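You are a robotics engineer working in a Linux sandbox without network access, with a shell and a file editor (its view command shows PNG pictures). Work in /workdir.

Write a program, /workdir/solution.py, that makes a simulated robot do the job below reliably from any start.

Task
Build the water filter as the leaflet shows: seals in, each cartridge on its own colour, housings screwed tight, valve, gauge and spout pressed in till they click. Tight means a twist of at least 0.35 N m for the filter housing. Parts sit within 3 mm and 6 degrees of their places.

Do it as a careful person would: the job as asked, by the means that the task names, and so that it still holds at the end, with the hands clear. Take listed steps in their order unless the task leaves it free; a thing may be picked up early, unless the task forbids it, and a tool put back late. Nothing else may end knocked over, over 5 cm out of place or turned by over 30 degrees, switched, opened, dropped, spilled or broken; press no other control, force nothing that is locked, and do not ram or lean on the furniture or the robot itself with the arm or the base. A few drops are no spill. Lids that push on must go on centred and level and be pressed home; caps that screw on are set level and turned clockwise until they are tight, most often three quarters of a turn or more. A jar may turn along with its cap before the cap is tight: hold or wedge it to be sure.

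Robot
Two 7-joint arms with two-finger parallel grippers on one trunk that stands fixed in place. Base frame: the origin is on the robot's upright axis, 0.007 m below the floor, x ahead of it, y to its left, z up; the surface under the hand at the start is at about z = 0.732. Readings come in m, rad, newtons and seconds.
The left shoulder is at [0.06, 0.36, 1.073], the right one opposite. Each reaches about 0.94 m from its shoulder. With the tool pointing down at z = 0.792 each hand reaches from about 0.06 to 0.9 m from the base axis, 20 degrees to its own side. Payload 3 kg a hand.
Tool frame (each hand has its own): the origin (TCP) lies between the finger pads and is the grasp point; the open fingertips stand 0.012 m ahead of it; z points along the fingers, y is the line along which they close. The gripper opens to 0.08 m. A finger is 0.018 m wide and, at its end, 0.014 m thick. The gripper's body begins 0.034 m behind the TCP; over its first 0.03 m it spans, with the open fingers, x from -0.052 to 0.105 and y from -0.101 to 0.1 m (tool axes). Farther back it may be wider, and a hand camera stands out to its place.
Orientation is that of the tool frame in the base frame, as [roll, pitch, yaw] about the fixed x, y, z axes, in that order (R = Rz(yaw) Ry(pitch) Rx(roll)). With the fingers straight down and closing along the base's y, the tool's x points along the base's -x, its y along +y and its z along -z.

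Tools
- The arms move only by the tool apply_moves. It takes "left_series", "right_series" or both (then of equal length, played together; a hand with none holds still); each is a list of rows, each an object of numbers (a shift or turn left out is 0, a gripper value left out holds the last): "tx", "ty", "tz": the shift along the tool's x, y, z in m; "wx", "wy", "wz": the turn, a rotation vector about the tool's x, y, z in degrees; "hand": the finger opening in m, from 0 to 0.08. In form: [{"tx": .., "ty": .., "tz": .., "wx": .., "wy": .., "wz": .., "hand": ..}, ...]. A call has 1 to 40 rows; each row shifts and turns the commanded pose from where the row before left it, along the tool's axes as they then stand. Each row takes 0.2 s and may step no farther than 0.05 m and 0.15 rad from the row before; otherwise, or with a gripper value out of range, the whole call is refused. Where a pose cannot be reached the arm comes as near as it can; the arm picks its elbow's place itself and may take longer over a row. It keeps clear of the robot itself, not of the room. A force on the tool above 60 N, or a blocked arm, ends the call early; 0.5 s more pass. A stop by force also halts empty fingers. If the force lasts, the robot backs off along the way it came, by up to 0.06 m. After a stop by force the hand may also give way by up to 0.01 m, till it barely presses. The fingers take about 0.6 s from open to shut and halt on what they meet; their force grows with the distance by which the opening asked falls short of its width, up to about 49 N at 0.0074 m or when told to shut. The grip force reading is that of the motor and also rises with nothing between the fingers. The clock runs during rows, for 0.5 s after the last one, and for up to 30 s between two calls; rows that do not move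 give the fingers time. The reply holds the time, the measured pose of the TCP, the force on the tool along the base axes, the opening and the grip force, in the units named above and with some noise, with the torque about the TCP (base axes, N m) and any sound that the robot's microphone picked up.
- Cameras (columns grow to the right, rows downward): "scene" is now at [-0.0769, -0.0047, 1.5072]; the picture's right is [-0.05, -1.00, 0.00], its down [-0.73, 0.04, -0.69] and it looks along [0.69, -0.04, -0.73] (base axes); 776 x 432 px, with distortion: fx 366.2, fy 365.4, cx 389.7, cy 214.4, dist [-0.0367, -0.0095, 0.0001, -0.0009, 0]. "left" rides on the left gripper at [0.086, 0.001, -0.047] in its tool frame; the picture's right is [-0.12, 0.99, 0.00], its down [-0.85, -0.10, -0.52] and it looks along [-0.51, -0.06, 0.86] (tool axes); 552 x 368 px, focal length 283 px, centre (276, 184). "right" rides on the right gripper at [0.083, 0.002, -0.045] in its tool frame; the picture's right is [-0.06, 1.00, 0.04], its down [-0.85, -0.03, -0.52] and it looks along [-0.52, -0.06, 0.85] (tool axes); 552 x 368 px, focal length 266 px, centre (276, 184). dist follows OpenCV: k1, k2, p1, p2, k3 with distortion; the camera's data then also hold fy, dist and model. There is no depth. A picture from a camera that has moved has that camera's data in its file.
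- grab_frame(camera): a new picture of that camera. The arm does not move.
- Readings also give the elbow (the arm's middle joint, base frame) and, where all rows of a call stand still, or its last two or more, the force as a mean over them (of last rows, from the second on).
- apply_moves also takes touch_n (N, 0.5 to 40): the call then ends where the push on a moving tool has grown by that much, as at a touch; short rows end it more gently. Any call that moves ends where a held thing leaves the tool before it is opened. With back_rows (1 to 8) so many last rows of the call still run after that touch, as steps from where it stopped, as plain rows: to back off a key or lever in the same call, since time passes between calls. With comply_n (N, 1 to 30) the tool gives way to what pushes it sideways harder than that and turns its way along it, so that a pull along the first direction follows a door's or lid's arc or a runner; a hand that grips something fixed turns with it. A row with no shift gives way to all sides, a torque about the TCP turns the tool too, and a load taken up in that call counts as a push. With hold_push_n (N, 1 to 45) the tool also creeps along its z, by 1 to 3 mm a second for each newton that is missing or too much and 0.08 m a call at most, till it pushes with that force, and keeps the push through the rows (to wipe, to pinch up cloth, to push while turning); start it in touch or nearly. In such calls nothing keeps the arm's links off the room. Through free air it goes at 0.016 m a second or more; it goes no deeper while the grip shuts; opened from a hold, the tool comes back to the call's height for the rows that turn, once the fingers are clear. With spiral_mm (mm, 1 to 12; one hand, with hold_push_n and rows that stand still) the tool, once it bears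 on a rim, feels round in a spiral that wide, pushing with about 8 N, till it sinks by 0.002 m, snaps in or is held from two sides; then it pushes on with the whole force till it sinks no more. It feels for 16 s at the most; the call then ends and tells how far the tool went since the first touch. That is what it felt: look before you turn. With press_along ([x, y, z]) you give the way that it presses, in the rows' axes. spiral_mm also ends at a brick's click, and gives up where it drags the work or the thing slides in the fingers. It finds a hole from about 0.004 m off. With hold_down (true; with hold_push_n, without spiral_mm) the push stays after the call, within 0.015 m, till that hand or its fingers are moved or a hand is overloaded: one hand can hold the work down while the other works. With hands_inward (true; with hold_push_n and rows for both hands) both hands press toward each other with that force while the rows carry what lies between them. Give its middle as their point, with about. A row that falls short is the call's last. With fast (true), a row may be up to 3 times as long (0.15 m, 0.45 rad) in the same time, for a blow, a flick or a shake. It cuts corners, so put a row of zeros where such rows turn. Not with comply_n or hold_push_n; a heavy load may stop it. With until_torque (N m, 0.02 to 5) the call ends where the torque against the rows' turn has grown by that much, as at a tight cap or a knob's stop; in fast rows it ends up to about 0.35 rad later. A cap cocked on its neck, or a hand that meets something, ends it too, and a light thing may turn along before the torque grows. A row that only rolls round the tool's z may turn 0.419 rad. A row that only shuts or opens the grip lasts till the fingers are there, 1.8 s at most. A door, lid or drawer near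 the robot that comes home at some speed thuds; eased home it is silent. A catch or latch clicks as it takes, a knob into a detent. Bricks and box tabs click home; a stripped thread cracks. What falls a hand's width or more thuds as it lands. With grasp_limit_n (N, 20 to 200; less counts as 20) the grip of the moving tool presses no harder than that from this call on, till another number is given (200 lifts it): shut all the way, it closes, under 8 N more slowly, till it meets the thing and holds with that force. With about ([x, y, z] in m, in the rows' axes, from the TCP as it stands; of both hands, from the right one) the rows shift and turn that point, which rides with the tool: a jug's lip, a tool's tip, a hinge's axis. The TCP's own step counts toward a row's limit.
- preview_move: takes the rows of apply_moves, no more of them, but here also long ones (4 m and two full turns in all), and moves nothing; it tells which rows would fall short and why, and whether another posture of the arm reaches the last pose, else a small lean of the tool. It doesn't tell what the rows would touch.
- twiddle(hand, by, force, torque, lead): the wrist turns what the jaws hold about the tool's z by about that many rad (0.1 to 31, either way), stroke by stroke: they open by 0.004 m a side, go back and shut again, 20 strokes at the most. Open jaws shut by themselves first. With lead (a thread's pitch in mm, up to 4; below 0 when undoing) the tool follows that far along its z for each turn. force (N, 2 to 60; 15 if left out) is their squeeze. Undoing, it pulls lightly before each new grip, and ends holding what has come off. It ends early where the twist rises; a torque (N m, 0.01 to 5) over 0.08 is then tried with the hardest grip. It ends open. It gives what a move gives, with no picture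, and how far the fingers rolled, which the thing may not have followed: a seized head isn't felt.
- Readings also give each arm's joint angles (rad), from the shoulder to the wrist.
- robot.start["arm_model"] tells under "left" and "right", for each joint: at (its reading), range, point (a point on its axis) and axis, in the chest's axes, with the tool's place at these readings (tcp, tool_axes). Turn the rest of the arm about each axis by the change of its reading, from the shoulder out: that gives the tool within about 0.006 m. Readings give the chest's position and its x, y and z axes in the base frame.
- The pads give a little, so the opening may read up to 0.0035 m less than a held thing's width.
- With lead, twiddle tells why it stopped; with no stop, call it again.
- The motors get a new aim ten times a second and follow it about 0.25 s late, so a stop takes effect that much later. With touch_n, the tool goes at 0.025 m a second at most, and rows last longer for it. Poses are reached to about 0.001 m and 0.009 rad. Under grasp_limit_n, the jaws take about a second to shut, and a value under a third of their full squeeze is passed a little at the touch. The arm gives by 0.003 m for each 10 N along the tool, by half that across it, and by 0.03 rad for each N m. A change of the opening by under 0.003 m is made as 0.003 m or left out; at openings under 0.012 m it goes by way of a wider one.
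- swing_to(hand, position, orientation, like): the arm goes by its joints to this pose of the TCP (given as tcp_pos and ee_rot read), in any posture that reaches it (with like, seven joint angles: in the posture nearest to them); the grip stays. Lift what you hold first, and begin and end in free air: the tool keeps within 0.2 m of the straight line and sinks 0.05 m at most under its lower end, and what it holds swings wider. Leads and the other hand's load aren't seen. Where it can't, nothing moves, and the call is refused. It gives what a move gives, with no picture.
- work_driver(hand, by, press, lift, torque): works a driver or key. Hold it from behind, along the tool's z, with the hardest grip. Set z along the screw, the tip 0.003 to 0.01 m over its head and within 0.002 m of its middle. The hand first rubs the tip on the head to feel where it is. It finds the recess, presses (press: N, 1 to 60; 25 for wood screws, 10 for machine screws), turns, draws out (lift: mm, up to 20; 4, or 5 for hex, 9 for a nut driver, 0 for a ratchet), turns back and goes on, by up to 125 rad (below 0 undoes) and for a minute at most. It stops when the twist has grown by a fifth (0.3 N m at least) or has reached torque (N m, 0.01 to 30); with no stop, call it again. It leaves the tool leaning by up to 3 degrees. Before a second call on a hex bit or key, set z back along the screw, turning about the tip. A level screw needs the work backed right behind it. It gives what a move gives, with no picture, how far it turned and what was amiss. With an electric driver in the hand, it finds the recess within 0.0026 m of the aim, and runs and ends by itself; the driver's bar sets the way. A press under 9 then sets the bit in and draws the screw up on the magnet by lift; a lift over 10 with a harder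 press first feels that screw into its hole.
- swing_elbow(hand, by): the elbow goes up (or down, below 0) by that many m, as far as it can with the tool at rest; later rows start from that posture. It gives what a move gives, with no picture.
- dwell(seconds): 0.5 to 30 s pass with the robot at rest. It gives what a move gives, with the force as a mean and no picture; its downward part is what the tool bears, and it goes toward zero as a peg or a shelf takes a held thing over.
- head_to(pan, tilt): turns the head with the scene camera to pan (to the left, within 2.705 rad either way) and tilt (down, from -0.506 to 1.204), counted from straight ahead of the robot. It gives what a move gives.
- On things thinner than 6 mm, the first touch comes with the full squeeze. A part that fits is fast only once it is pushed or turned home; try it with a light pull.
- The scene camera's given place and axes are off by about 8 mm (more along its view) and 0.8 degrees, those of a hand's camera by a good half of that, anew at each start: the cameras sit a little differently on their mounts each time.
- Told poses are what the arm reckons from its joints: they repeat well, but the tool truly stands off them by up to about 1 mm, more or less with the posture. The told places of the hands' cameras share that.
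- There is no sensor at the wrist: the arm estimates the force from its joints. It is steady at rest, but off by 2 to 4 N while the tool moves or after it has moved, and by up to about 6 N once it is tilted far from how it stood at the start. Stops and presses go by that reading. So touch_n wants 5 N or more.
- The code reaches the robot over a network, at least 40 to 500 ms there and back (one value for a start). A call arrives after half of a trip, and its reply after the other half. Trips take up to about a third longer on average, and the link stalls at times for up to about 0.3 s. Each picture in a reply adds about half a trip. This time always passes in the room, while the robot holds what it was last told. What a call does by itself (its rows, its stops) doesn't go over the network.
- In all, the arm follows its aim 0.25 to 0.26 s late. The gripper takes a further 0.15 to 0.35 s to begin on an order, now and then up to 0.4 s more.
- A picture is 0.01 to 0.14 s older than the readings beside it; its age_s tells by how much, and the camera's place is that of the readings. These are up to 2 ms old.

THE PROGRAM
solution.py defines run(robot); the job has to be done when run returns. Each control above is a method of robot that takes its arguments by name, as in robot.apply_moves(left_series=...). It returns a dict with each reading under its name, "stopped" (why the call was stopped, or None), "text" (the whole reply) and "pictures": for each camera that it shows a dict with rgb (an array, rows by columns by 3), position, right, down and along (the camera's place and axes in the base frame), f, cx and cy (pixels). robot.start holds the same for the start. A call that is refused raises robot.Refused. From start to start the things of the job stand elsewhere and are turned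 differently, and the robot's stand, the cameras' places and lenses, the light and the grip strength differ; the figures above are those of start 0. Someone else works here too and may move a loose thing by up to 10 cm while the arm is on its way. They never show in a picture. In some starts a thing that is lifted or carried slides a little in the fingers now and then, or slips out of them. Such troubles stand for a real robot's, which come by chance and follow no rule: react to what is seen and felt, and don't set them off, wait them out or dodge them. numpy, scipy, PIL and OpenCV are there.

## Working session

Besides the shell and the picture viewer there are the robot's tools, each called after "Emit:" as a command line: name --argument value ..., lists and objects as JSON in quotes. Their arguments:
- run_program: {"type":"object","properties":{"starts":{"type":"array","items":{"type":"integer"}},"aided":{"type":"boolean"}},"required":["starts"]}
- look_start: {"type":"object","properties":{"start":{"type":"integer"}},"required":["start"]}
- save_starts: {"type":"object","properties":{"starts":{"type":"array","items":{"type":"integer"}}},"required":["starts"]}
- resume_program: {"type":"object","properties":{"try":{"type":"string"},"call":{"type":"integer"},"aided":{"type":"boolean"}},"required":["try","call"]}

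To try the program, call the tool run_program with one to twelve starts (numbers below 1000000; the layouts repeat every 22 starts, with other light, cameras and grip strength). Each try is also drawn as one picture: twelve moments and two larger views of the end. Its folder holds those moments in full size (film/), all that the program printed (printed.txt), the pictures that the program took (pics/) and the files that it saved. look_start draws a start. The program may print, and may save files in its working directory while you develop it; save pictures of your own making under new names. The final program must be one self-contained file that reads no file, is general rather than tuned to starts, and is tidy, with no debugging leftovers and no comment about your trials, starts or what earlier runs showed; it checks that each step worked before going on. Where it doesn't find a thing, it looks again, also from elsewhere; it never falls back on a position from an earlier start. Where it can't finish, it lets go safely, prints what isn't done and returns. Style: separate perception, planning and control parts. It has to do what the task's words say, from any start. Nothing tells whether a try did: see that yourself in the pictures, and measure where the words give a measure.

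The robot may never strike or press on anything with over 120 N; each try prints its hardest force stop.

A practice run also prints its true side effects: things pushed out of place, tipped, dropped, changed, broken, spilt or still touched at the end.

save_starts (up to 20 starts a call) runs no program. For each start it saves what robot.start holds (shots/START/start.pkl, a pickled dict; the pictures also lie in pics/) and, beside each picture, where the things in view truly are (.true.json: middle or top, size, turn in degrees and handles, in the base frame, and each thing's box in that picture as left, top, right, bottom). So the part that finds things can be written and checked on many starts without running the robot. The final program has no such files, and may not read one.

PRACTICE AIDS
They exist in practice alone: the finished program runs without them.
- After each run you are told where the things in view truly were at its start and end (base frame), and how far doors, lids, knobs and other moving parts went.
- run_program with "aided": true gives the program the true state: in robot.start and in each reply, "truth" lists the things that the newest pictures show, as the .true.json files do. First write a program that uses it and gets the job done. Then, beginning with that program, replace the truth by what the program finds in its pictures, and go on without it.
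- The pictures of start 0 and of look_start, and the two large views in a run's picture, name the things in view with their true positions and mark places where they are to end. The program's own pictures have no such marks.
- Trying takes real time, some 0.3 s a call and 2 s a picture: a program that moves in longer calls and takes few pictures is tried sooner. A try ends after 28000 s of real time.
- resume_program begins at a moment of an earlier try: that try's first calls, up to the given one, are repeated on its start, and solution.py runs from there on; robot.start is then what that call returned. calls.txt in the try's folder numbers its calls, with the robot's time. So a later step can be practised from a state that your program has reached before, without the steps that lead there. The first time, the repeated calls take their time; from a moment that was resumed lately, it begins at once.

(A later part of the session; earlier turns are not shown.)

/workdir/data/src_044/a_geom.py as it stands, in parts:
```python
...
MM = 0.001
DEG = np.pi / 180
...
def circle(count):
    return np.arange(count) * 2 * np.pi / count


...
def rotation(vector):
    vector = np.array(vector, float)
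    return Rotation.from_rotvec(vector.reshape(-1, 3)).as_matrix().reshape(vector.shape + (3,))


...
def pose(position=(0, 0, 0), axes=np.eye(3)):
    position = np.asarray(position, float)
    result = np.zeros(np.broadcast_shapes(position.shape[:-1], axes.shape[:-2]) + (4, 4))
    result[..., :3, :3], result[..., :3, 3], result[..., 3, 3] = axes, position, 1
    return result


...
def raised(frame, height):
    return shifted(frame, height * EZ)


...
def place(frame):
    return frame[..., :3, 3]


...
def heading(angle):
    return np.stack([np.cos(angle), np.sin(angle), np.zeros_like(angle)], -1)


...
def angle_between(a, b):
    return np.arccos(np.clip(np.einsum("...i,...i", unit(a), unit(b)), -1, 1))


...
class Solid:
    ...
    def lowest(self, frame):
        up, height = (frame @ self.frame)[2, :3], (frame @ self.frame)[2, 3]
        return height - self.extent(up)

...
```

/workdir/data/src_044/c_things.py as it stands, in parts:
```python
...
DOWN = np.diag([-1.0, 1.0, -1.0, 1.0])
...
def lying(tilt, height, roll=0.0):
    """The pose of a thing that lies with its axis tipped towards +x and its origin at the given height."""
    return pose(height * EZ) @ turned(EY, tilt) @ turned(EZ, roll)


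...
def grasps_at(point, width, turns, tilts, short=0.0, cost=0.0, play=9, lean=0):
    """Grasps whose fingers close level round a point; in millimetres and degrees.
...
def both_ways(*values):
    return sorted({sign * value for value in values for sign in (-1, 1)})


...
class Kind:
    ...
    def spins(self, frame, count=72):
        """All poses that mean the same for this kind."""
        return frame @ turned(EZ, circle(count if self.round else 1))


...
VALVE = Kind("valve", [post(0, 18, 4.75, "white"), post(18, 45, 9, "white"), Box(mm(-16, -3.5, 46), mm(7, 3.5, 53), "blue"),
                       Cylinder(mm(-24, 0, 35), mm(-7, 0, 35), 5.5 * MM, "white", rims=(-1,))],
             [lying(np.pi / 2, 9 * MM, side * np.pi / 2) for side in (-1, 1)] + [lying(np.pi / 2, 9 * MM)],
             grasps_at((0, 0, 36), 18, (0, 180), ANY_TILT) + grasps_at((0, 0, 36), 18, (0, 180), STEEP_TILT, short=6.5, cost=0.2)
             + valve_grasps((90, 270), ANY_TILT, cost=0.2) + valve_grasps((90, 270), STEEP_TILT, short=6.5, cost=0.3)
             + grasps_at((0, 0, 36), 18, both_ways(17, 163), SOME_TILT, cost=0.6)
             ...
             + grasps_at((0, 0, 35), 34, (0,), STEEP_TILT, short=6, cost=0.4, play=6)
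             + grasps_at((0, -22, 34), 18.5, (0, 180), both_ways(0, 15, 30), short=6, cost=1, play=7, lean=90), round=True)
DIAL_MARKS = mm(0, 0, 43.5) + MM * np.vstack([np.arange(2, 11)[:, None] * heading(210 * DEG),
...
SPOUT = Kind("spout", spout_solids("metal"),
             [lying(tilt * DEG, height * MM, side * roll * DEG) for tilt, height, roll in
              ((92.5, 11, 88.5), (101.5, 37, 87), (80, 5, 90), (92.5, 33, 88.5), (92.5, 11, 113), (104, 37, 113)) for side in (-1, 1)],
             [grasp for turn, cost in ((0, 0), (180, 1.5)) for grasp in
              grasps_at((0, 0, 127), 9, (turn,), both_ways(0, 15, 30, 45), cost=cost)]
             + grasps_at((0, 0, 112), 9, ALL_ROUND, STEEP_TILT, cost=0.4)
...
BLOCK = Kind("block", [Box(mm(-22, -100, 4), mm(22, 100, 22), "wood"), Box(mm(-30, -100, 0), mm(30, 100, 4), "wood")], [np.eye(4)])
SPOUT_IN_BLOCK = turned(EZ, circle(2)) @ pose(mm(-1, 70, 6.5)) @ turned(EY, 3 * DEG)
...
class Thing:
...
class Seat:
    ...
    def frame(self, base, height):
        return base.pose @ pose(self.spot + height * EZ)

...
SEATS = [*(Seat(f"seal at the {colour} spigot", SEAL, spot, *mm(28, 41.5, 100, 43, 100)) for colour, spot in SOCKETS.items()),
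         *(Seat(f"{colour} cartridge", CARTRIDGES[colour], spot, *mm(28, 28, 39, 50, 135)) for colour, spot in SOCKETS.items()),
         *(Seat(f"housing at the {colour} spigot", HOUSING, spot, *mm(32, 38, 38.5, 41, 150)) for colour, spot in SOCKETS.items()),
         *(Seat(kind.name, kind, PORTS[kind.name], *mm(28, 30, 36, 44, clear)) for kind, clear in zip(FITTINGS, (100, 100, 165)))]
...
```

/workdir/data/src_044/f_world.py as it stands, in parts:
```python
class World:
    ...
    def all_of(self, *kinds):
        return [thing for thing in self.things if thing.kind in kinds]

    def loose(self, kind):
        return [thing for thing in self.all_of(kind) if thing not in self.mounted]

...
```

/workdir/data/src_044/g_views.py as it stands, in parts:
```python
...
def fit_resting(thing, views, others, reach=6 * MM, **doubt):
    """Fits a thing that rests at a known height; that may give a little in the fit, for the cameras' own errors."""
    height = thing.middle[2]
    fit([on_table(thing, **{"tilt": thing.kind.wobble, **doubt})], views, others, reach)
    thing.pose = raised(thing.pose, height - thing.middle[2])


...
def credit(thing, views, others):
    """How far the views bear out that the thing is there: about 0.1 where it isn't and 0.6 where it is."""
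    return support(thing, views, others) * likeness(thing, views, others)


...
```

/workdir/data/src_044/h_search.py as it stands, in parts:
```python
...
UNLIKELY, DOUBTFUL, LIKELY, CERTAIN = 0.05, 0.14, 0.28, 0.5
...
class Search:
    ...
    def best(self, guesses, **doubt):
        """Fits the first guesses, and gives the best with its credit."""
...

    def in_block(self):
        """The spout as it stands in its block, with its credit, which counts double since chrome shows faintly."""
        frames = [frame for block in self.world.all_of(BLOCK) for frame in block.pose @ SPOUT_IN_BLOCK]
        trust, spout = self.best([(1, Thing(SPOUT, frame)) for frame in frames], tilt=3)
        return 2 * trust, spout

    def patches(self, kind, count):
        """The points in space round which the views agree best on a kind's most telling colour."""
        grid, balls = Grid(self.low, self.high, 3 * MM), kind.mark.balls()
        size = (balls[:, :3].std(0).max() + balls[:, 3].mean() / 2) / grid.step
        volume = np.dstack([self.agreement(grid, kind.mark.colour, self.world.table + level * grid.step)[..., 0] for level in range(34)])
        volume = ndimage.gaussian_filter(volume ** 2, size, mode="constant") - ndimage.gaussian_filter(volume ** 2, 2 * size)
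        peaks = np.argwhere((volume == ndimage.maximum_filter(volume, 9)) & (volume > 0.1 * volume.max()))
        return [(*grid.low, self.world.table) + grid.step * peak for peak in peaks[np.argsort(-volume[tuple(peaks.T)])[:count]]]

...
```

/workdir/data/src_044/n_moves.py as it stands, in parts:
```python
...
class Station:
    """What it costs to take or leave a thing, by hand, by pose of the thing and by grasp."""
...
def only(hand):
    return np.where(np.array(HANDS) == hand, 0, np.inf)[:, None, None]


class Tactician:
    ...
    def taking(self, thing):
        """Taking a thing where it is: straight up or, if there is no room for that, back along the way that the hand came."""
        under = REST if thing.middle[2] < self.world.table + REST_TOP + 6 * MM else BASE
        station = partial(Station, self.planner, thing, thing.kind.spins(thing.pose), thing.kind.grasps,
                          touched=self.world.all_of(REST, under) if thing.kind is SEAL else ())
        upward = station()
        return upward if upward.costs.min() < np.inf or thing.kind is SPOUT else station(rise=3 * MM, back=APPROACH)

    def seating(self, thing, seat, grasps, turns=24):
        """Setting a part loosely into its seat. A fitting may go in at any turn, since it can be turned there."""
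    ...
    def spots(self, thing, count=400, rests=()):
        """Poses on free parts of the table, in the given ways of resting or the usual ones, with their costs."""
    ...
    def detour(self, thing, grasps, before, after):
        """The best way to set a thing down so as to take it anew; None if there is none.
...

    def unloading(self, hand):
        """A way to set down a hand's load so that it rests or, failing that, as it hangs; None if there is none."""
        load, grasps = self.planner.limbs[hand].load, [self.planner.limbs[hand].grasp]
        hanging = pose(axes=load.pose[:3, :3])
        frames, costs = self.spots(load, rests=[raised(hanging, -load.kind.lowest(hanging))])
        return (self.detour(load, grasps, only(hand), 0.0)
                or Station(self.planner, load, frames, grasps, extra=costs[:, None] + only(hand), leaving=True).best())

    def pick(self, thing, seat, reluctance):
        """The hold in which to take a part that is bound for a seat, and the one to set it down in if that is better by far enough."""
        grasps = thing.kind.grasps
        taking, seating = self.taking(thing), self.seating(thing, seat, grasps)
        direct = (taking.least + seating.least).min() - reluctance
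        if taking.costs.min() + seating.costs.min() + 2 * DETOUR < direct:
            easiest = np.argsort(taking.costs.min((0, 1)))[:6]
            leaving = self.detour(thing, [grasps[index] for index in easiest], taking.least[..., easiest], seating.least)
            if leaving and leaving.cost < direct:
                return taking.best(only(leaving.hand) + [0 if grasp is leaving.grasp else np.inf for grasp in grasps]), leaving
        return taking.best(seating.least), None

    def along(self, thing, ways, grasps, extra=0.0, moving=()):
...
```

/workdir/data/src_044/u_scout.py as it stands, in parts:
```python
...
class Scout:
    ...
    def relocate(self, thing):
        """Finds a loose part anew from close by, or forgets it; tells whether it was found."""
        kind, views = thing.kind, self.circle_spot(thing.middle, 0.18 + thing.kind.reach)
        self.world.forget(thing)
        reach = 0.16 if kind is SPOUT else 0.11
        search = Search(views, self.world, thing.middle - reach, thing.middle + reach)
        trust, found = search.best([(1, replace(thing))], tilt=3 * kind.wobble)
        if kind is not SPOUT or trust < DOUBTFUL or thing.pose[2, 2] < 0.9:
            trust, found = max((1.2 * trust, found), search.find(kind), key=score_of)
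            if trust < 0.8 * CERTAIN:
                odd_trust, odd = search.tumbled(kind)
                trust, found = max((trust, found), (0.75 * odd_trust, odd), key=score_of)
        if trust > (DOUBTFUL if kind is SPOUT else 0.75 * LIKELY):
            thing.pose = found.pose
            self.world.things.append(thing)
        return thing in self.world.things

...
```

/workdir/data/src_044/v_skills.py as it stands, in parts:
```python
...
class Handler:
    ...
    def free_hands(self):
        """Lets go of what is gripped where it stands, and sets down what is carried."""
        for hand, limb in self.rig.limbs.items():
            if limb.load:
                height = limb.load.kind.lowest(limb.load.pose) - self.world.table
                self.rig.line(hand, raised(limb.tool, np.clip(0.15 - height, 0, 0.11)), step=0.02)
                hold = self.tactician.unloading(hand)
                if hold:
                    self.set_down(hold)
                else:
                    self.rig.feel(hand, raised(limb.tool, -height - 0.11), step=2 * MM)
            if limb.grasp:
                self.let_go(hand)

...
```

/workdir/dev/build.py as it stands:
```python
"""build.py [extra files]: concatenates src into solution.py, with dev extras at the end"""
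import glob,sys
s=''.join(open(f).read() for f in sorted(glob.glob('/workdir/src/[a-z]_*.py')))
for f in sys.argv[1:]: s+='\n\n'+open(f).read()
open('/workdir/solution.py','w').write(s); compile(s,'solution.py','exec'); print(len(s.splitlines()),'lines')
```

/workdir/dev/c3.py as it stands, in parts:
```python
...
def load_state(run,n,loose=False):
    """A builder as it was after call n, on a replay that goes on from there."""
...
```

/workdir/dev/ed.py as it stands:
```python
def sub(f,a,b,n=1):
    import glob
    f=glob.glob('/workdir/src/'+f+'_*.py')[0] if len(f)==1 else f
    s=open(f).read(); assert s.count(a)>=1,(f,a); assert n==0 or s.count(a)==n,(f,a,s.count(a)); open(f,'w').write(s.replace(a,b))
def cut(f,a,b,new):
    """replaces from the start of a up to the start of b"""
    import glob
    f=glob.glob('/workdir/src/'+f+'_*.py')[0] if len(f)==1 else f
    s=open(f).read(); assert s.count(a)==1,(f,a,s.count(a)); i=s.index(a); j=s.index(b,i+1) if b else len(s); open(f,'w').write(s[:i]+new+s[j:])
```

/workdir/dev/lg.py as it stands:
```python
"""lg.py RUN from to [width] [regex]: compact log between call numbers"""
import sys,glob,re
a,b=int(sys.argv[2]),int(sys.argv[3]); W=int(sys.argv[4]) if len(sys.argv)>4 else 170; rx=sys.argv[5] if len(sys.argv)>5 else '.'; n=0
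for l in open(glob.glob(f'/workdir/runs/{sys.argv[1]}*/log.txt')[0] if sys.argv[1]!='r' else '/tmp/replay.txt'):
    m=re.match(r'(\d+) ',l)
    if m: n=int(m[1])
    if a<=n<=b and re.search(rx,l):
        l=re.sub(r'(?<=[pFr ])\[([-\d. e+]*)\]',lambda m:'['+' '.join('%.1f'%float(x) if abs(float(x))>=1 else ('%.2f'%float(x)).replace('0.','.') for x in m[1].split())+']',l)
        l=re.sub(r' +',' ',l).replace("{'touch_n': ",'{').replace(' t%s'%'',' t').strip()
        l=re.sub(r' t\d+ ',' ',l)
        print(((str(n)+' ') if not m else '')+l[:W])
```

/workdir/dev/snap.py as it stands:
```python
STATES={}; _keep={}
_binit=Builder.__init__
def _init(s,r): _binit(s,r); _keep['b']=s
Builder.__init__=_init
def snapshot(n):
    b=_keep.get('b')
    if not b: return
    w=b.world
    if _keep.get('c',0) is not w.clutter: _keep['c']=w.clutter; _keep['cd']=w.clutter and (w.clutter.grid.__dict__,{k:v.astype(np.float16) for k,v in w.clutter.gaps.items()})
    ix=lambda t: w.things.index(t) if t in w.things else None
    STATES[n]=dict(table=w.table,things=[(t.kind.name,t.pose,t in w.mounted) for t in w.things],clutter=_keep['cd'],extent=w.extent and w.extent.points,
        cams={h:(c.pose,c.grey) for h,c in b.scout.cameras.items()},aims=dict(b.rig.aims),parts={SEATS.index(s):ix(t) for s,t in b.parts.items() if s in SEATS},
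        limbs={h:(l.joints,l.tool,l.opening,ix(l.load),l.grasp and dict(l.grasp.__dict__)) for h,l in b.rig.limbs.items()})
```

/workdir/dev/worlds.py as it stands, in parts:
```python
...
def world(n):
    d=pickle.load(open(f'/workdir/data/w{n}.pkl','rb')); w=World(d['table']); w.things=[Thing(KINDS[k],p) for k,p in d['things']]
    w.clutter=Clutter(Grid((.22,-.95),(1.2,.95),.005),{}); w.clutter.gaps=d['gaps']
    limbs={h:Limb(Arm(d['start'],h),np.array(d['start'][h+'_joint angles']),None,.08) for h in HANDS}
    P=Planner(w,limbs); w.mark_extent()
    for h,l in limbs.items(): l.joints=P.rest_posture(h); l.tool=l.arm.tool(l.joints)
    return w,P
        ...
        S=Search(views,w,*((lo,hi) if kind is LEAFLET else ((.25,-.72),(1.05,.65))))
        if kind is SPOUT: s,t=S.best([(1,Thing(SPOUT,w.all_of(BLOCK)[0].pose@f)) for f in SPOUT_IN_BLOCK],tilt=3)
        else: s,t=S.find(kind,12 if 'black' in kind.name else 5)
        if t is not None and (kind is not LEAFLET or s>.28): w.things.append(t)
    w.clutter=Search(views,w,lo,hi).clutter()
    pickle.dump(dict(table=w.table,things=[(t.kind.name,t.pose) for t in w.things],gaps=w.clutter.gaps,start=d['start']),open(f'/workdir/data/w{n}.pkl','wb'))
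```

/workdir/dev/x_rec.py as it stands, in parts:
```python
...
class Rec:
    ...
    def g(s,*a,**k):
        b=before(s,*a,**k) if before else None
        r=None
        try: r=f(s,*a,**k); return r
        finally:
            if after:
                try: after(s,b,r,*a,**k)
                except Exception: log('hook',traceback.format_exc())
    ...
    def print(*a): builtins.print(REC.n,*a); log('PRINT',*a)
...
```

```bash
cd /workdir && export OMP_NUM_THREADS=1 && cat > /tmp/e.py <<'EOF'
exec(open('/workdir/dev/ed.py').read())
cut('h','    def in_block(self):','    def patches(','''    def in_block(self):
        """The spout as it stands in its block, with its credit. Chrome shows faintly, so a fit at the very hole counts threefold."""
        known, spouts = self.world.things, []
        for block in self.world.all_of(BLOCK):
            fit_resting(block, self.views, known, 4 * MM)
            spouts += [Thing(SPOUT, frame) for frame in block.pose @ SPOUT_IN_BLOCK]
        exact = [(3 * credit(spout, self.views, known), spout) for spout in spouts]
        return max([*exact, self.best([(1, replace(spout)) for spout in spouts], tilt=3)], key=score_of)

''')
sub('u','''        if kind is not SPOUT or trust < DOUBTFUL or thing.pose[2, 2] < 0.9:
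''','''        if kind is SPOUT:
            trust, found = max((trust, found), search.in_block(), key=score_of)
        if kind is not SPOUT or trust < DOUBTFUL or found.pose[2, 2] < 0.9:
''')
sub('c','''             + grasps_at((0, -22, 34), 18.5,''','''             + grasps_at((0, 0, 26), 34, (0,), both_ways(128, 140, 152), short=4, cost=1, play=7)
             + grasps_at((0, -22, 34), 18.5,''')
EOF
python /tmp/e.py; python dev/build.py dev/x_rec.py; cat > dev/t8.py <<'EOF'
exec(open('/workdir/dev/c3.py').read())
run=A[0]
def show(h): return h and '%s tilt %.0f w%.0f cost %.1f up%s'%(h.hand,h.grasp.tilt/DEG,h.grasp.width*1e3,h.cost,np.round(h.frame[2,:3],1))
for si in map(int,A[1:]):
    seat=SEATS[si]; k=seat.kind
    n=int(os.popen(f"python /workdir/dev/lg.py {run} 1 2000 60 '===== {seat.name}'").read().split()[0])
    b=load_state(run,n); t=b.tactician; w=b.world; th=w.loose(k)[0]
    rests=list(k.rests)
    if k is VALVE: rests+=[lying(np.pi,53*MM),lying(60*DEG,4*MM,np.pi),lying(115*DEG,37*MM,np.pi)]
    for r in rests:
        if k.lowest(r)>3*MM and k is not SPOUT: continue
        if k is not SPOUT: r=raised(r,-k.lowest(r))
        fr,c=t.spots(th,3,[raised(r,-k.lowest(r))])
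        for f in fr[:2]:
            th.pose=raised(f,k.lowest(r)); h,d=t.pick(th,seat,0)
            print(k.name,np.round(r[2,:3],1),np.round(place(f)[:2],2),'|',show(h),'|',show(d),flush=True)
EOF
python dev/t8.py 044_start95 10 9 3 > /tmp/o1.txt 2>&1 & python dev/t8.py 044_start88 10 9 7 > /tmp/o2.txt 2>&1; wait; cat /tmp/o1.txt /tmp/o2.txt
```

```text
2902 lines
gauge [-0.9  0.   0.4] [0.44 0.15] | left tilt 90 w18 cost 2.2 up[ 0.6 -0.7  0.4] | left tilt 90 w18 cost 9.2 up[ 0.  -0.9  0.4]
gauge [-0.9  0.   0.4] [0.68 0.04] | left tilt 66 w34 cost 1.1 up[-0.9 -0.2  0.4] | left tilt 66 w34 cost 7.4 up[-0.9  0.   0.4]
gauge [-1.  0.  0.] [0.44 0.15] | left tilt 90 w18 cost 3.4 up[ 0.8 -0.6  0. ] | left tilt 90 w18 cost 10.6 up[ 0.  -0.9  0.4]
gauge [-1.  0.  0.] [0.68 0.05] | None | None
gauge [-0.  0. -1.] [0.69 0.03] | None | None
gauge [-0.  0. -1.] [ 0.65 -0.23] | None | None
valve [-0. -1.  0.] [ 0.68 -0.22] | None | None
valve [-0. -1.  0.] [0.43 0.31] | left tilt 105 w10 cost 2.3 up[-0. -1.  0.] | left tilt 105 w10 cost 12.7 up[-0. -1.  0.]
valve [-0.  1.  0.] [0.69 0.05] | left tilt 90 w33 cost 1.7 up[-0.  1.  0.] | left tilt 90 w33 cost 11.4 up[-0.  1.  0.]
valve [-0.  1.  0.] [0.43 0.15] | left tilt 54 w33 cost 2.9 up[-0.  1.  0.] | left tilt 54 w33 cost 13.2 up[-0.  1.  0.]
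valve [-1.  0.  0.] [0.68 0.05] | None | None
valve [-1.  0.  0.] [0.43 0.15] | None | None
valve [-0.  0. -1.] [0.45 0.17] | None | None
valve [-0.  0. -1.] [0.69 0.03] | None | None
valve [0.9 0.  0.5] [0.45 0.17] | None | None
valve [0.9 0.  0.5] [0.54 0.07] | right tilt 30 w18 cost 3.5 up[0.9 0.  0.5] | None
valve [ 0.9  0.  -0.4] [0.45 0.17] | None | None
valve [ 0.9  0.  -0.4] [0.54 0.07] | None | None
black cartridge [0. 0. 1.] [0.69 0.03] | right tilt 0 w39 cost 0.1 up[0. 0. 1.] | None
black cartridge [0. 0. 1.] [ 0.65 -0.23] | right tilt 0 w39 cost 0.1 up[0. 0. 1.] | None
black cartridge [-1.  0.  0.] [0.76 0.15] | left tilt 78 w39 cost 1.5 up[1.  0.1 0. ] | None
black cartridge [-1.  0.  0.] [ 0.7  -0.22] | None | None
gauge [-0.9  0.   0.4] [0.62 0.22] | left tilt 30 w34 cost 0.6 up[-0.9  0.2  0.4] | None
gauge [-0.9  0.   0.4] [ 0.54 -0.07] | left tilt 30 w34 cost 0.9 up[-0.9 -0.2  0.4] | None
gauge [-1.  0.  0.] [0.62 0.22] | left tilt 66 w34 cost 1.7 up[ 1.  -0.2  0. ] | None
gauge [-1.  0.  0.] [ 0.54 -0.07] | left tilt 66 w34 cost 1.4 up[1. 0. 0.] | None
gauge [-0.  0. -1.] [0.64 0.23] | None | None
gauge [-0.  0. -1.] [ 0.52 -0.08] | None | None
valve [-0. -1.  0.] [0.62 0.21] | left tilt 66 w33 cost 3.5 up[-0. -1.  0.] | None
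valve [-0. -1.  0.] [ 0.67 -0.11] | right tilt 90 w33 cost 0.8 up[-0. -1.  0.] | right tilt 90 w33 cost 6.8 up[-0. -1.  0.]
valve [-0.  1.  0.] [0.62 0.23] | left tilt 105 w33 cost 1.4 up[-0.  1.  0.] | left tilt 105 w33 cost 10.9 up[-0.  1.  0.]
valve [-0.  1.  0.] [ 0.67 -0.13] | right tilt 78 w33 cost 0.8 up[-0.  1.  0.] | right tilt 78 w33 cost 10.2 up[-0.  1.  0.]
valve [-1.  0.  0.] [0.62 0.22] | None | None
valve [-1.  0.  0.] [ 0.67 -0.12] | None | None
valve [-0.  0. -1.] [0.64 0.23] | None | None
valve [-0.  0. -1.] [ 0.65 -0.12] | None | None
valve [0.9 0.  0.5] [0.64 0.23] | left tilt 54 w18 cost 3.6 up[0.9 0.  0.5] | None
valve [0.9 0.  0.5] [ 0.65 -0.12] | left tilt 30 w18 cost 3.7 up[0.9 0.  0.5] | None
valve [ 0.9  0.  -0.4] [0.64 0.23] | None | None
valve [ 0.9  0.  -0.4] [ 0.65 -0.12] | None | None
housing [-1.  0.  0.] [0.57 0.21] | left tilt 66 w58 cost 1.0 up[-1.  0.  0.] | None
housing [-1.  0.  0.] [ 0.72 -0.21] | left tilt 42 w58 cost 1.1 up[-1.   0.2  0. ] | None
housing [0. 0. 1.] [0.64 0.23] | left tilt 0 w58 cost 0.1 up[0. 0. 1.] | None
housing [0. 0. 1.] [ 0.65 -0.23] | right tilt 0 w58 cost 0.1 up[0. 0. 1.] | None
housing [-0.  0. -1.] [0.64 0.23] | left tilt 105 w57 cost 2.0 up[ 0. -0. -1.] | left tilt 105 w57 cost 6.9 up[-1.  0.  0.]
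housing [-0.  0. -1.] [ 0.65 -0.23] | right tilt 105 w57 cost 1.3 up[-0. -0. -1.] | right tilt 105 w57 cost 6.3 up[-1.  0.  0.]
```

```bash
cd /workdir && export OMP_NUM_THREADS=1 && cat src/b_models.py | sed -n 1,127p | grep -n "BALLS\|def finger_balls\|def hand_balls" -A4 | head -60; cat > dev/t8.py <<'EOF'
exec(open('/workdir/dev/c3.py').read())
run=A[0]
def show(h): return h and '%s tilt %.0f w%.0f cost %.1f up%s'%(h.hand[0],h.grasp.tilt/DEG,h.grasp.width*1e3,h.cost,np.round(h.frame[2,:3],1))
for si in map(int,A[1:]):
    seat=SEATS[si]; k=seat.kind
    print(k.name,sorted({(round(g.tilt/DEG),round(g.width*1e3)) for g in k.grasps if g.tilt>100*DEG}))
    n=int(os.popen(f"python /workdir/dev/lg.py {run} 1 2000 60 '===== {seat.name}'").read().split()[0])
    b=load_state(run,n); t=b.tactician; w=b.world; th=w.loose(k)[0]
    rests=list(k.rests)
    if k is VALVE: rests+=[lying(np.pi,53*MM),lying(60*DEG,4*MM,np.pi),lying(115*DEG,37*MM,np.pi)]
    for r in rests:
        if k.lowest(r)>3*MM and k is not SPOUT: continue
        if k is not SPOUT: r=raised(r,-k.lowest(r))
        fr,c=t.spots(th,3,[raised(r,-k.lowest(r))])
        for f in fr[:2]:
            th.pose=raised(f,k.lowest(r)); h,d=t.pick(th,seat,0)
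            print(k.name,np.round(r[2,:3],1),np.round(place(f)[:2],2),np.round(f[:2,2],1),'|',show(h),'|',show(d),'' if h else '| TAKE %s'%show(t.taking(th).best()),flush=True)
EOF
python dev/t8.py 044_start95 10 9 3 > /tmp/o1.txt 2>&1 & python dev/t8.py 044_start88 10 9 > /tmp/o2.txt 2>&1; wait; cat /tmp/o1.txt /tmp/o2.txt | grep -E 'TAKE|\[\('
```

```text
15:FINGER_BALLS = np.vstack([ball_grid((-6.5, 6.5), (2.5, 11.5), (9.5, -3.5), 2.5), ball_grid((-2, 2), (7,), (4,), 7),
16-                          ball_grid((-3, 3), (13,), (-11,), 7), ball_grid((-3, 3), (17,), (-20, -28), 8)])
17:CAMERA_BALLS = mm((93, 0, -66, 25), (68, 0, -79, 11), (50, 0, -87, 11))
18:PALM_BALLS = np.vstack([ball_grid((-9, 9), np.linspace(-92, 92, 11), (-46,), 13),
19-                        ball_grid((0,), np.linspace(-80, 80, 7), (-68, -93), 26),
20-                        ball_grid((-42,), (-6, 6), (-55, -73), 14), ball_grid((-22, 22), (-22, 22), (-124,), 20),
21-                        ball_grid((0,), (-70, 70), (-133,), 27), ball_grid((0,), (0,), (-100,), 34),
22-                        ball_grid((0,), (0,), (-150, -180, -210, -240), 52)])
23:TRUNK_BALLS = np.vstack([ball_grid((0,), (-120, 120), (700, 850, 1000), 170), ball_grid((-50,), (0,), (1250, 1450), 150)])
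24-
25-
26:def finger_balls(opening):
27-    """Both fingers' balls in the tool's frame, for one opening or an array of them."""
28:    one = FINGER_BALLS + np.asarray(opening)[..., None, None] * np.array([0, 0.5, 0, 0])
29-    return np.concatenate([one, one * (1, -1, 1, 1)], -2)
30-
31-
32:def hand_balls(opening):
33-    fingers = finger_balls(opening)
34:    rigid = np.vstack([PALM_BALLS, CAMERA_BALLS])
35-    return np.concatenate([fingers, np.broadcast_to(rigid, fingers.shape[:-2] + rigid.shape)], -2)
36-
37-
38-class Arm:
gauge [(105, 34), (120, 34), (128, 34), (140, 34), (152, 34)]
gauge [-1.  0.  0.] [0.68 0.05] [ 0.4 -0.9] | None | None | TAKE l tilt 105 w34 cost 0.6 up[-1.  -0.1  0. ]
gauge [-0.  0. -1.] [0.69 0.03] [ 0. -0.] | None | None | TAKE l tilt 140 w34 cost 1.8 up[ 0. -0. -1.]
gauge [-0.  0. -1.] [ 0.65 -0.23] [-0. -0.] | None | None | TAKE None
valve [(105, 10), (105, 18), (105, 33), (120, 10), (120, 18), (120, 33), (135, 33), (148, 10), (148, 33)]
valve [-0. -1.  0.] [ 0.68 -0.22] [-1.  -0.3] | None | None | TAKE None
valve [-1.  0.  0.] [0.68 0.05] [ 0.4 -0.9] | None | None | TAKE l tilt 105 w18 cost 0.9 up[-1.  0.  0.]
valve [-1.  0.  0.] [0.43 0.15] [0.6 0.8] | None | None | TAKE l tilt 54 w18 cost 2.7 up[-1.  0.  0.]
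valve [-0.  0. -1.] [0.45 0.17] [0. 0.] | None | None | TAKE l tilt 148 w10 cost 3.8 up[-0. -0. -1.]
valve [-0.  0. -1.] [0.69 0.03] [ 0. -0.] | None | None | TAKE r tilt 148 w10 cost 2.7 up[-0.  0. -1.]
valve [0.9 0.  0.5] [0.45 0.17] [0.5 0.7] | None | None | TAKE l tilt 20 w18 cost 1.3 up[0.9 0.  0.5]
valve [ 0.9  0.  -0.4] [0.45 0.17] [0.5 0.7] | None | None | TAKE l tilt 90 w18 cost 2.0 up[ 0.9  0.  -0.4]
valve [ 0.9  0.  -0.4] [0.54 0.07] [ 0.4 -0.8] | None | None | TAKE r tilt 90 w18 cost 0.8 up[ 0.9  0.  -0.4]
black cartridge [(105, 39)]
black cartridge [-1.  0.  0.] [ 0.7  -0.22] [-1.  -0.3] | None | None | TAKE None
gauge [(105, 34), (120, 34), (128, 34), (140, 34), (152, 34)]
gauge [-0.  0. -1.] [0.64 0.23] [0. 0.] | None | None | TAKE l tilt 140 w34 cost 1.8 up[-0. -0. -1.]
gauge [-0.  0. -1.] [ 0.52 -0.08] [-0. -0.] | None | None | TAKE r tilt 140 w34 cost 1.9 up[ 0. -0. -1.]
valve [(105, 10), (105, 18), (105, 33), (120, 10), (120, 18), (120, 33), (135, 33), (148, 10), (148, 33)]
valve [-1.  0.  0.] [0.62 0.22] [1.  0.3] | None | None | TAKE l tilt 105 w18 cost 1.3 up[-1.  0.  0.]
valve [-1.  0.  0.] [ 0.67 -0.12] [-1.  0.] | None | None | TAKE r tilt 78 w18 cost 0.7 up[-1.  0.  0.]
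valve [-0.  0. -1.] [0.64 0.23] [0. 0.] | None | None | TAKE l tilt 148 w10 cost 1.7 up[-0.  0. -1.]
valve [-0.  0. -1.] [ 0.65 -0.12] [-0.  0.] | None | None | TAKE r tilt 148 w10 cost 1.7 up[-0.  0. -1.]
valve [ 0.9  0.  -0.4] [0.64 0.23] [0.9 0.2] | None | None | TAKE l tilt 90 w18 cost 0.9 up[ 0.9  0.  -0.4]
valve [ 0.9  0.  -0.4] [ 0.65 -0.12] [-0.9  0. ] | None | None | TAKE r tilt 90 w18 cost 0.8 up[ 0.9  0.  -0.4]
```

```bash
cd /workdir && export OMP_NUM_THREADS=1 && sed -n 1,140p src/a_geom.py | grep -n "^def " -A3 | grep -v '^--' | cut -c1-150 | head -110
```

```text
27:def mm(*values):
28-    return np.array(values, float) * MM
29-
30-
31:def norm(v):
32-    return np.sqrt(np.einsum("...i,...i", v, v))
33-
34-
35:def unit(v):
36-    v = np.asarray(v, float)
37-    return v / np.maximum(norm(v), 1e-12)[..., None]
38-
40:def wrap(angle):
41-    return (angle + np.pi) % (2 * np.pi) - np.pi
42-
43-
44:def circle(count):
45-    return np.arange(count) * 2 * np.pi / count
46-
47-
48:def other(hand):
49-    return HANDS[1 - HANDS.index(hand)]
50-
51-
52:def rotation(vector):
53-    vector = np.array(vector, float)
54-    return Rotation.from_rotvec(vector.reshape(-1, 3)).as_matrix().reshape(vector.shape + (3,))
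55-
57:def rotvec(matrix):
58-    return Rotation.from_matrix(np.array(matrix)).as_rotvec()
59-
60-
61:def about(axis, angles):
62-    """Rotation matrices about one unit axis."""
63-    cross = np.cross(np.eye(3), axis)
64-    angles = np.asarray(angles, float)[..., None, None]
68:def pose(position=(0, 0, 0), axes=np.eye(3)):
69-    position = np.asarray(position, float)
70-    result = np.zeros(np.broadcast_shapes(position.shape[:-1], axes.shape[:-2]) + (4, 4))
71-    result[..., :3, :3], result[..., :3, 3], result[..., 3, 3] = axes, position, 1
75:def pose_from_axes(position, axes):
76-    """A pose from a position and three roughly orthogonal unit axes."""
77-    return pose(position, Rotation.from_matrix(np.transpose(axes)).as_matrix())
78-
80:def turned(axis, angles):
81-    return pose(axes=about(axis, angles))
82-
83-
84:def flat_pose(x, y, z, yaw=0.0):
85-    return pose(np.stack(np.broadcast_arrays(x, y, z), -1), about(EZ, yaw))
86-
87-
88:def shifted(frame, offset):
89-    return pose(offset) @ frame
90-
91-
92:def raised(frame, height):
93-    return shifted(frame, height * EZ)
94-
95-
96:def backed(tool, distance):
97-    """The tool's pose drawn back along its fingers."""
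98-    return tool @ pose(-distance * EZ)
99-
101:def place(frame):
102-    return frame[..., :3, 3]
103-
104-
105:def inverse(frame):
106-    axes = np.swapaxes(frame[..., :3, :3], -1, -2)
107-    return pose(-np.einsum("...ij,...j->...i", axes, place(frame)), axes)
108-
110:def apply(frame, points):
111-    """Points carried by a pose; a stack of poses gives one set of points for each."""
112-    moved = np.asarray(points) @ np.swapaxes(frame[..., :3, :3], -1, -2)
113-    return moved + (place(frame) if frame.ndim == 2 else place(frame)[..., None, :])
116:def axes_along(z):
117-    """Right-handed axes with the given z."""
118-    z = unit(z)
119-    x = unit(np.cross(np.where(np.abs(z[..., 1:2]) < 0.9, EY, EX), z))
123:def heading(angle):
124-    return np.stack([np.cos(angle), np.sin(angle), np.zeros_like(angle)], -1)
125-
126-
127:def bearing(vector):
128-    return np.arctan2(vector[..., 1], vector[..., 0])
129-
130-
131:def angle_between(a, b):
132-    return np.arccos(np.clip(np.einsum("...i,...i", unit(a), unit(b)), -1, 1))
133-
134-
135:def angle_about(axis, u, v):
136-    """The turn about the axis that brings u over v."""
137-    return np.arctan2(np.cross(u, v) @ axis, np.einsum("...i,...i", u, v) - (u @ axis) * (v @ axis))
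138-
140:def blend(a, b, share):
```

```bash
cd /workdir && export OMP_NUM_THREADS=1 && cat > /tmp/e.py <<'EOF'
exec(open('/workdir/dev/ed.py').read())
cut('n','    def unloading(self, hand):','    def pick(','''    def unloading(self, thing, hand, grasp):
        """A way to set a thing down so that it rests or, failing that, has least far to topple; None if there is none."""
        kind, leans = thing.kind, np.vstack([angle * DEG * heading(circle(8)) for angle in (0, 15, 30, 45)])
        hanging = pose(axes=rotation(leans)) @ DOWN @ pose(axes=grasp.frame[:3, :3].T)
        frames, costs = self.spots(thing, 1500, [raised(frame, -kind.lowest(frame)) for frame in hanging])
        rests = np.vstack([kind.spins(rest) for rest in kind.rests[:2]])
        costs = costs + 6 * angle_between(frames[:, None, 2, :3], rests[:, 2, :3]).min(1)
        return (self.detour(thing, [grasp], only(hand), 0.0)
                or Station(self.planner, thing, frames, [grasp], extra=costs[:, None] + only(hand), leaving=True).best())

''')
sub('n','''        return taking.best(seating.least), None
''','''        if direct < np.inf or taking.costs.min() + seating.costs.min() == np.inf:
            return taking.best(seating.least), None
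        hold = taking.best()
        leaving = self.unloading(thing, hold.hand, hold.grasp)
        return leaving and hold, leaving
''')
sub('v','self.tactician.unloading(hand)','self.tactician.unloading(limb.load, hand, limb.grasp)')
EOF
python /tmp/e.py; python dev/build.py dev/x_rec.py; sed -i 's/t.spots(th,3,/t.spots(th,30,/' dev/t8.py;  sed -i 's/for r in rests:/for r in rests[2*(k in (VALVE,GAUGE)):]:/' dev/t8.py
python dev/t8.py 044_start95 10 9 > /tmp/o1.txt 2>&1 & python dev/t8.py 044_start88 10 9 > /tmp/o2.txt 2>&1; wait; cat /tmp/o1.txt /tmp/o2.txt
```

```text
2908 lines
gauge [(105, 34), (120, 34), (128, 34), (140, 34), (152, 34)]
gauge [-0.  0. -1.] [0.6  0.03] [-0.  0.] | l tilt 152 w34 cost 2.0 up[-0.  0. -1.] | l tilt 152 w34 cost 5.4 up[-0.8 -0.  -0.5] 
gauge [-0.  0. -1.] [0.72 0.06] [ 0. -0.] | l tilt 140 w34 cost 1.9 up[ 0. -0. -1.] | l tilt 140 w34 cost 4.2 up[-0.9 -0.  -0.3] 
valve [(105, 10), (105, 18), (105, 33), (120, 10), (120, 18), (120, 33), (135, 33), (148, 10), (148, 33)]
valve [-1.  0.  0.] [0.6 0. ] [-0.2  1. ] | r tilt 78 w18 cost 0.8 up[-1.  0.  0.] | r tilt 78 w18 cost 8.1 up[-0.8 -0.4  0.5] 
valve [-1.  0.  0.] [0.72 0.09] [ 0.2 -1. ] | l tilt 78 w18 cost 0.7 up[-1.  0.  0.] | l tilt 78 w18 cost 8.1 up[-0.8 -0.4  0.5] 
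valve [-0.  0. -1.] [0.6  0.03] [-0.  0.] | r tilt 148 w10 cost 2.2 up[-0.  0. -1.] | r tilt 148 w10 cost 8.3 up[-0.5 -0.5 -0.7] 
valve [-0.  0. -1.] [0.72 0.06] [ 0. -0.] | l tilt 148 w10 cost 1.8 up[-0.  0. -1.] | l tilt 148 w10 cost 7.9 up[ 0.5  0.5 -0.7] 
valve [0.9 0.  0.5] [0.57 0.23] [0.2 0.8] | l tilt 66 w18 cost 0.7 up[0.9 0.  0.5] | l tilt 66 w18 cost 7.6 up[ 0.6 -0.4  0.7] 
valve [0.9 0.  0.5] [0.58 0.01] [-0.2  0.8] | r tilt 66 w18 cost 4.6 up[0.9 0.  0.5] | None 
valve [ 0.9  0.  -0.4] [0.57 0.23] [0.2 0.9] | l tilt 120 w18 cost 1.0 up[ 0.9  0.  -0.4] | l tilt 120 w18 cost 8.1 up[ 0.9 -0.4 -0.1] 
valve [ 0.9  0.  -0.4] [0.58 0.01] [-0.2  0.9] | r tilt 120 w18 cost 1.0 up[ 0.9  0.  -0.4] | r tilt 120 w18 cost 8.7 up[ 0.8  0.5 -0.4] 
gauge [(105, 34), (120, 34), (128, 34), (140, 34), (152, 34)]
gauge [-0.  0. -1.] [0.64 0.23] [0. 0.] | l tilt 140 w34 cost 1.8 up[-0. -0. -1.] | l tilt 140 w34 cost 4.2 up[-0.9 -0.  -0.3] 
gauge [-0.  0. -1.] [ 0.52 -0.08] [-0. -0.] | r tilt 140 w34 cost 1.9 up[ 0. -0. -1.] | r tilt 140 w34 cost 4.4 up[-0.9 -0.  -0.3] 
valve [(105, 10), (105, 18), (105, 33), (120, 10), (120, 18), (120, 33), (135, 33), (148, 10), (148, 33)]
valve [-1.  0.  0.] [0.62 0.22] [1.  0.3] | l tilt 105 w18 cost 1.3 up[-1.  0.  0.] | l tilt 105 w18 cost 9.2 up[-0.9  0.2 -0.4] 
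valve [-1.  0.  0.] [ 0.67 -0.12] [-1.  0.] | r tilt 78 w18 cost 0.7 up[-1.  0.  0.] | r tilt 78 w18 cost 8.0 up[-0.8 -0.4  0.5] 
valve [-0.  0. -1.] [0.64 0.23] [0. 0.] | l tilt 148 w10 cost 1.7 up[-0.  0. -1.] | l tilt 148 w10 cost 8.0 up[-0.5  0.5 -0.7] 
valve [-0.  0. -1.] [ 0.65 -0.12] [-0.  0.] | r tilt 148 w10 cost 1.7 up[-0.  0. -1.] | r tilt 148 w10 cost 7.9 up[ 0.5  0.5 -0.7] 
valve [0.9 0.  0.5] [0.64 0.23] [0.8 0.2] | l tilt 54 w18 cost 3.6 up[0.9 0.  0.5] | None 
valve [0.9 0.  0.5] [ 0.65 -0.12] [-0.9  0. ] | l tilt 30 w18 cost 3.7 up[0.9 0.  0.5] | None 
valve [ 0.9  0.  -0.4] [0.64 0.23] [0.9 0.2] | l tilt 90 w18 cost 0.9 up[ 0.9  0.  -0.4] | l tilt 90 w18 cost 7.6 up[ 0.9 -0.5  0. ] 
valve [ 0.9  0.  -0.4] [ 0.65 -0.12] [-0.9  0. ] | r tilt 90 w18 cost 0.8 up[ 0.9  0.  -0.4] | r tilt 90 w18 cost 7.9 up[ 0.9 -0.4  0.4] 
```

```bash
cd /workdir && export OMP_NUM_THREADS=1 && cat > /tmp/d.py <<'EOF'
exec(open('/workdir/dev/c3.py').read())
run='044_start88'; seat=SEATS[10]; k=seat.kind
n=int(os.popen(f"python /workdir/dev/lg.py {run} 1 2000 60 '===== {seat.name}'").read().split()[0])
b=load_state(run,n); t=b.tactician; w=b.world; th=w.loose(k)[0]
print([k.lowest(r) for r in k.rests])
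spots,c=t.spots(th); print(np.round(spots[:12,2,2],1),c[:12])
G=[g for g in k.grasps if g.tilt>100*DEG]
fr=np.vstack(k.spins(spots[:,None],4))
s=Station(b.planner,th,fr,G,leaving=True)
for i,g in enumerate(G): print(round(g.tilt/DEG),np.round(place(g.frame)*1e3),s.costs[...,i].min())
L=spots[np.abs(spots[:,2,2])<.1][:50]
s=Station(b.planner,th,np.vstack(k.spins(L[:,None],4)),k.grasps); print(s.costs.min())
EOF
python /tmp/d.py
```

```text
[np.float64(-0.0010618567030292146), np.float64(3.469446951953614e-18), np.float64(-1.8973538018496328e-18)]
[0.4 0.4 0.4 0.4 0.  0.4 0.  0.  0.4 0.4 0.4 0. ] [0. 0. 0. 0. 0. 0. 0. 0. 0. 0. 0. 0.]
120 [ 0.  0. 36.] 3.128117952774092
105 [ 0.  0. 36.] 0.6038028454438391
105 [ 0.  0. 36.] 0.5888750944302024
120 [ 0.  0. 36.] 0.6740110743917409
120 [-6.  0. 35.] 1.887391040860137
105 [-6.  0. 35.] 1.003719819859381
105 [ 6.  0. 35.] 0.9887172257026275
120 [ 6.  0. 35.] 1.0743020130660101
152 [-4.  0. 26.] inf
140 [-4.  0. 26.] inf
128 [-4.  0. 26.] inf
128 [ 4.  0. 26.] 1.7309363688966188
140 [ 4.  0. 26.] 2.325509712246866
152 [ 4.  0. 26.] inf
0.373029666891334
```

```bash
cd /workdir && sed -i 's/both_ways(128, 140, 152), short=4/both_ways(122, 135, 147), short=4/' src/c_things.py; cat dev/x_keep.py dev/x_short.py dev/x_force.py; R='PRINT|=====|in_seat|relocate|pick|left the|heard|stroke|force'; python dev/lg.py 044_start104 50 62 220; python dev/lg.py 044_start104 315 480 200 "$R"; python dev/lg.py 044_start91 1 900 260 'force|Force'
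```

```text
KEEP=(11,)
ALL=SEATS; SEATS=[ALL[i] for i in KEEP]
def _fake(s,b,r):
    for i in (6,7,8):
        if i not in KEEP: t=Thing(HOUSING,ALL[i].frame(s.world.base,ALL[i].home)); s.world.things.append(t); s.world.mount(t)
_fill=Builder.fill
def fill(s,seat):
    if seat is [x for x in SEATS if x.kind in FITTINGS][0] and not hasattr(s,'faked'): s.faked=1; _fake(s,0,0)
    return _fill(s,seat)
Builder.fill=fill
_choose=Builder.choose; _forced=set()
def choose(s,seat,rel_):
    thing,hold,detour=_choose(s,seat,rel_)
    if seat not in _forced:
        _forced.add(seat)
        if seat.kind is SPOUT:
            s.take(thing,hold)
            if int(s.world.base.pose[0,3]*100)%2: s.let_go(hold.hand)
        else:
            for t in s.world.loose(VALVE): s.shove(t)
            s.shove(thing)
        raise Failure('forced')
    return thing,hold,detour
Builder.choose=choose
hook(Tactician,'shove',lambda s,b,h,t: h and log('   shove',h.hand,'cost %.1f'%h.cost,'tilt %.0f'%(h.grasp.tilt/DEG),'from',(place(h.frame)-t.middle)*1e3,'by',(place(h.tools[-2])-place(h.tools[1]))*1e3,'at',t.middle*1e3))
50 r rows22 {8.0} p[786.8 -157.9 730.6] F[.70 -1.1 1.0] T[0.27 0.02 0.31] w22.0 ["stopped in row 13 (right hand): F changed by as much as was asked; the commanded pose now lies on the row's line, as far along as the tool
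51 r rows14 {8.0} p[786.9 -157.8 730.6] F[-.10 -.90 .60] T[ 0.25 -0.1 0.3 ] w22.0 ["stopped in row 5 (right hand): F changed by as much as was asked; the commanded pose now lies on the row's line, as far along as the too
52 r rows1 p[787.1 -157.7 730.5] F[-2.0 -1.4 4.4] T[ 0.23 -0.13 0.3 ] w21.7
53 r rows2 p[786.2 -158.4 788.1] F[.60 -1.1 .40] T[ 0.25 -0.16 0.1 ] w22.0
53 table 0.7169 -> 0.7184
53 cams ['[-1.96 -0.9 4.76] r[.05 -.03 -.19]', '[0.28 1.39 5.61] r[.40 .07 .27]'] table 0.7184 TE [-.25 .87 .35] yaw 3.0 tilt 0
53 found leaflet 0.60 [370.6 -744.9 850.6]
53 found leaflet 0.61 [353.0 -193.6 850.6]
53 found leaflet 0.60 [370.6 -744.9 850.6]
53 found leaflet 0.60 [370.6 -744.9 850.6]
53 found block 0.43 [591.4 102.7 725.9]
53 found block 0.43 [591.4 102.7 725.9]
53 found seal 0.64 [581.6 -270.0 734.4]
53 found seal 0.63 [581.6 -270.0 734.4]
53 found seal 0.67 [553.6 -185.4 734.4]
53 found seal 0.67 [553.6 -185.4 734.4]
53 found seal 0.59 [606.5 -342.9 734.4]
53 found seal 0.59 [606.5 -342.9 734.4]
53 found rest 0.62 [578.9 -265.4 725.4]
53 found rest 0.61 [578.9 -265.4 725.4]
53 found housing 0.35 [314.8 126.3 747.1]
53 found housing 0.34 [696.2 -31.1 747.1]
53 found housing 0.34 [696.1 -31.1 747.1]
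53 found housing 0.34 [696.2 -31.1 747.1]
53 found housing 0.34 [841.1 35.0 747.1]
53 found housing 0.34 [841.1 35.0 747.1]
53 found black cartridge 0.78 [518.4 -343.2 768.4]
53 found black cartridge 0.77 [518.4 -343.2 768.4]
53 found white cartridge 0.32 [802.4 -424.5 768.4]
53 found white cartridge 0.32 [802.4 -424.5 768.4]
53 found orange cartridge 0.75 [666.2 -407.0 768.4]
53 found orange cartridge 0.75 [666.2 -407.0 768.4]
53 found valve 0.48 [740.0 210.6 727.4]
53 found valve 0.48 [740.0 210.6 727.4]
53 found gauge 0.56 [688.6 -155.4 732.1]
53 found gauge 0.56 [688.6 -155.4 732.1]
53 found spout 0.29 [513.4 114.3 800.1]
53 found spout 0.28 [513.2 114.5 800.1]
53 ===== seal at the black spigot
54 r grip 80 p[786.5 -158.2 788.4] F[.40 -.50 .70] T[ 0.19 -0.2 0.1 ] w80.0
55 r swing p[784.4 -272.8 823.4] F[.20 -1.2 -.20] T[ 0.21 -0.09 0.09] w80.0 q[ 0.11 0.87 0.02 1.4 -0.01 0.87 -1.23]
56 pic right
56 refresh base moved [.18 .14 .00] 0.1deg sup 0.72 like 0.60 TE [-.43 .73 .35] yaw 3.0 tilt 0
57 r rows5 {8.0} p[784.9 -271.6 772.4] F[-.60 -1.6 1.4] T[ 0.08 -0.13 0.02] w80.0 ["stopped in row 3 (right hand): F changed by as much as was asked; the commanded pose now lies on the row's line, as far along as the too
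58 r rows6 {8.0} p[785.2 -271.6 772.4] F[-.30 -1.3 .90] T[ 0.05 -0.16 -0.11] w80.0 ["stopped in row 5 (right hand): F changed by as much as was asked; the commanded pose now lies on the row's line, as far along as the to
58 PRINT seal at the black spigot: the fingers met something on their way to the base
59 r grip 80 p[784.3 -271.7 772.9] F[-.10 -1.9 .30] T[ 0.2 -0.07 -0.07] w80.0
60 r rows2 p[783.2 -272.4 831.9] F[-1.1 -.60 -.40] T[ 0.19 -0.32 0.28] w80.0
61 r swing p[806.1 -289.8 959.6] F[-1.0 -1.3 -.50] T[ 0.15 -0.25 0. ] w80.0 q[ 0.11 0.7 0.06 1.36 -0.38 1.03 -1.95]
62 pic right
326 ===== orange cartridge
326 pick ['right tilt 0 w39 cost 0.1', None]
332 r rows5 p[665.7 -407.9 874.4] F[-.50 -1.0 -.40] T[ 0.18 -0.33 0.04] w26.4 ['stopped in row 5 (right hand): the held thing left the tool; the commanded pose is now the measured one']
332 PRINT orange cartridge: the orange cartridge slipped out of the fingers
369 in_seat 0.01 [85.3 20.9 27.8] r[-1.4 .00 .04] TE [-57.0 -61.6 -.14] yaw -90.0 tilt 0
369 ===== orange cartridge
369 pick ['right tilt 0 w39 cost 0.1', None]
376 r rows5 p[665.2 -409.3 874.1] F[1.1 -1.9 .30] T[ 0.27 -0.04 -0.05] w21.8 ['stopped in row 5 (right hand): the held thing left the tool; the commanded pose is now the measured one']
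376 PRINT orange cartridge: the orange cartridge slipped out of the fingers
411 in_seat 0.01 [86.6 20.1 27.8] r[-1.6 .00 .04] TE [-58.5 -62.1 -.15] yaw -90.0 tilt 0
417 relocate orange cartridge moved [26.4 24.0 -2.6] 126.7deg TE [-.66 1.5 -.81] yaw -134.0 tilt 48
417 ===== orange cartridge
417 pick ['right tilt 54 w39 cost 2.3', None]
424 r rows5 p[716.5 -373.3 860.6] F[.30 -.70 -.50] T[ 0.11 -0.4 -0.17] w0.0 ['stopped in row 5 (right hand): the held thing left the tool; the commanded pose is now the measured one']
424 PRINT orange cartridge: the orange cartridge slipped out of the fingers
460 in_seat 0.01 [86.1 23.9 26.6] r[1.8 .13 .06] TE [-57.4 -62.1 1.1] yaw -90.0 tilt 0
466 relocate orange cartridge moved [-13.3 -5.8 -10.7] 118.6deg TE [-.11 1.7 -.74] yaw -167.0 tilt 64
466 ===== orange cartridge
466 pick ['right tilt 90 w39 cost 4.1', None]
```

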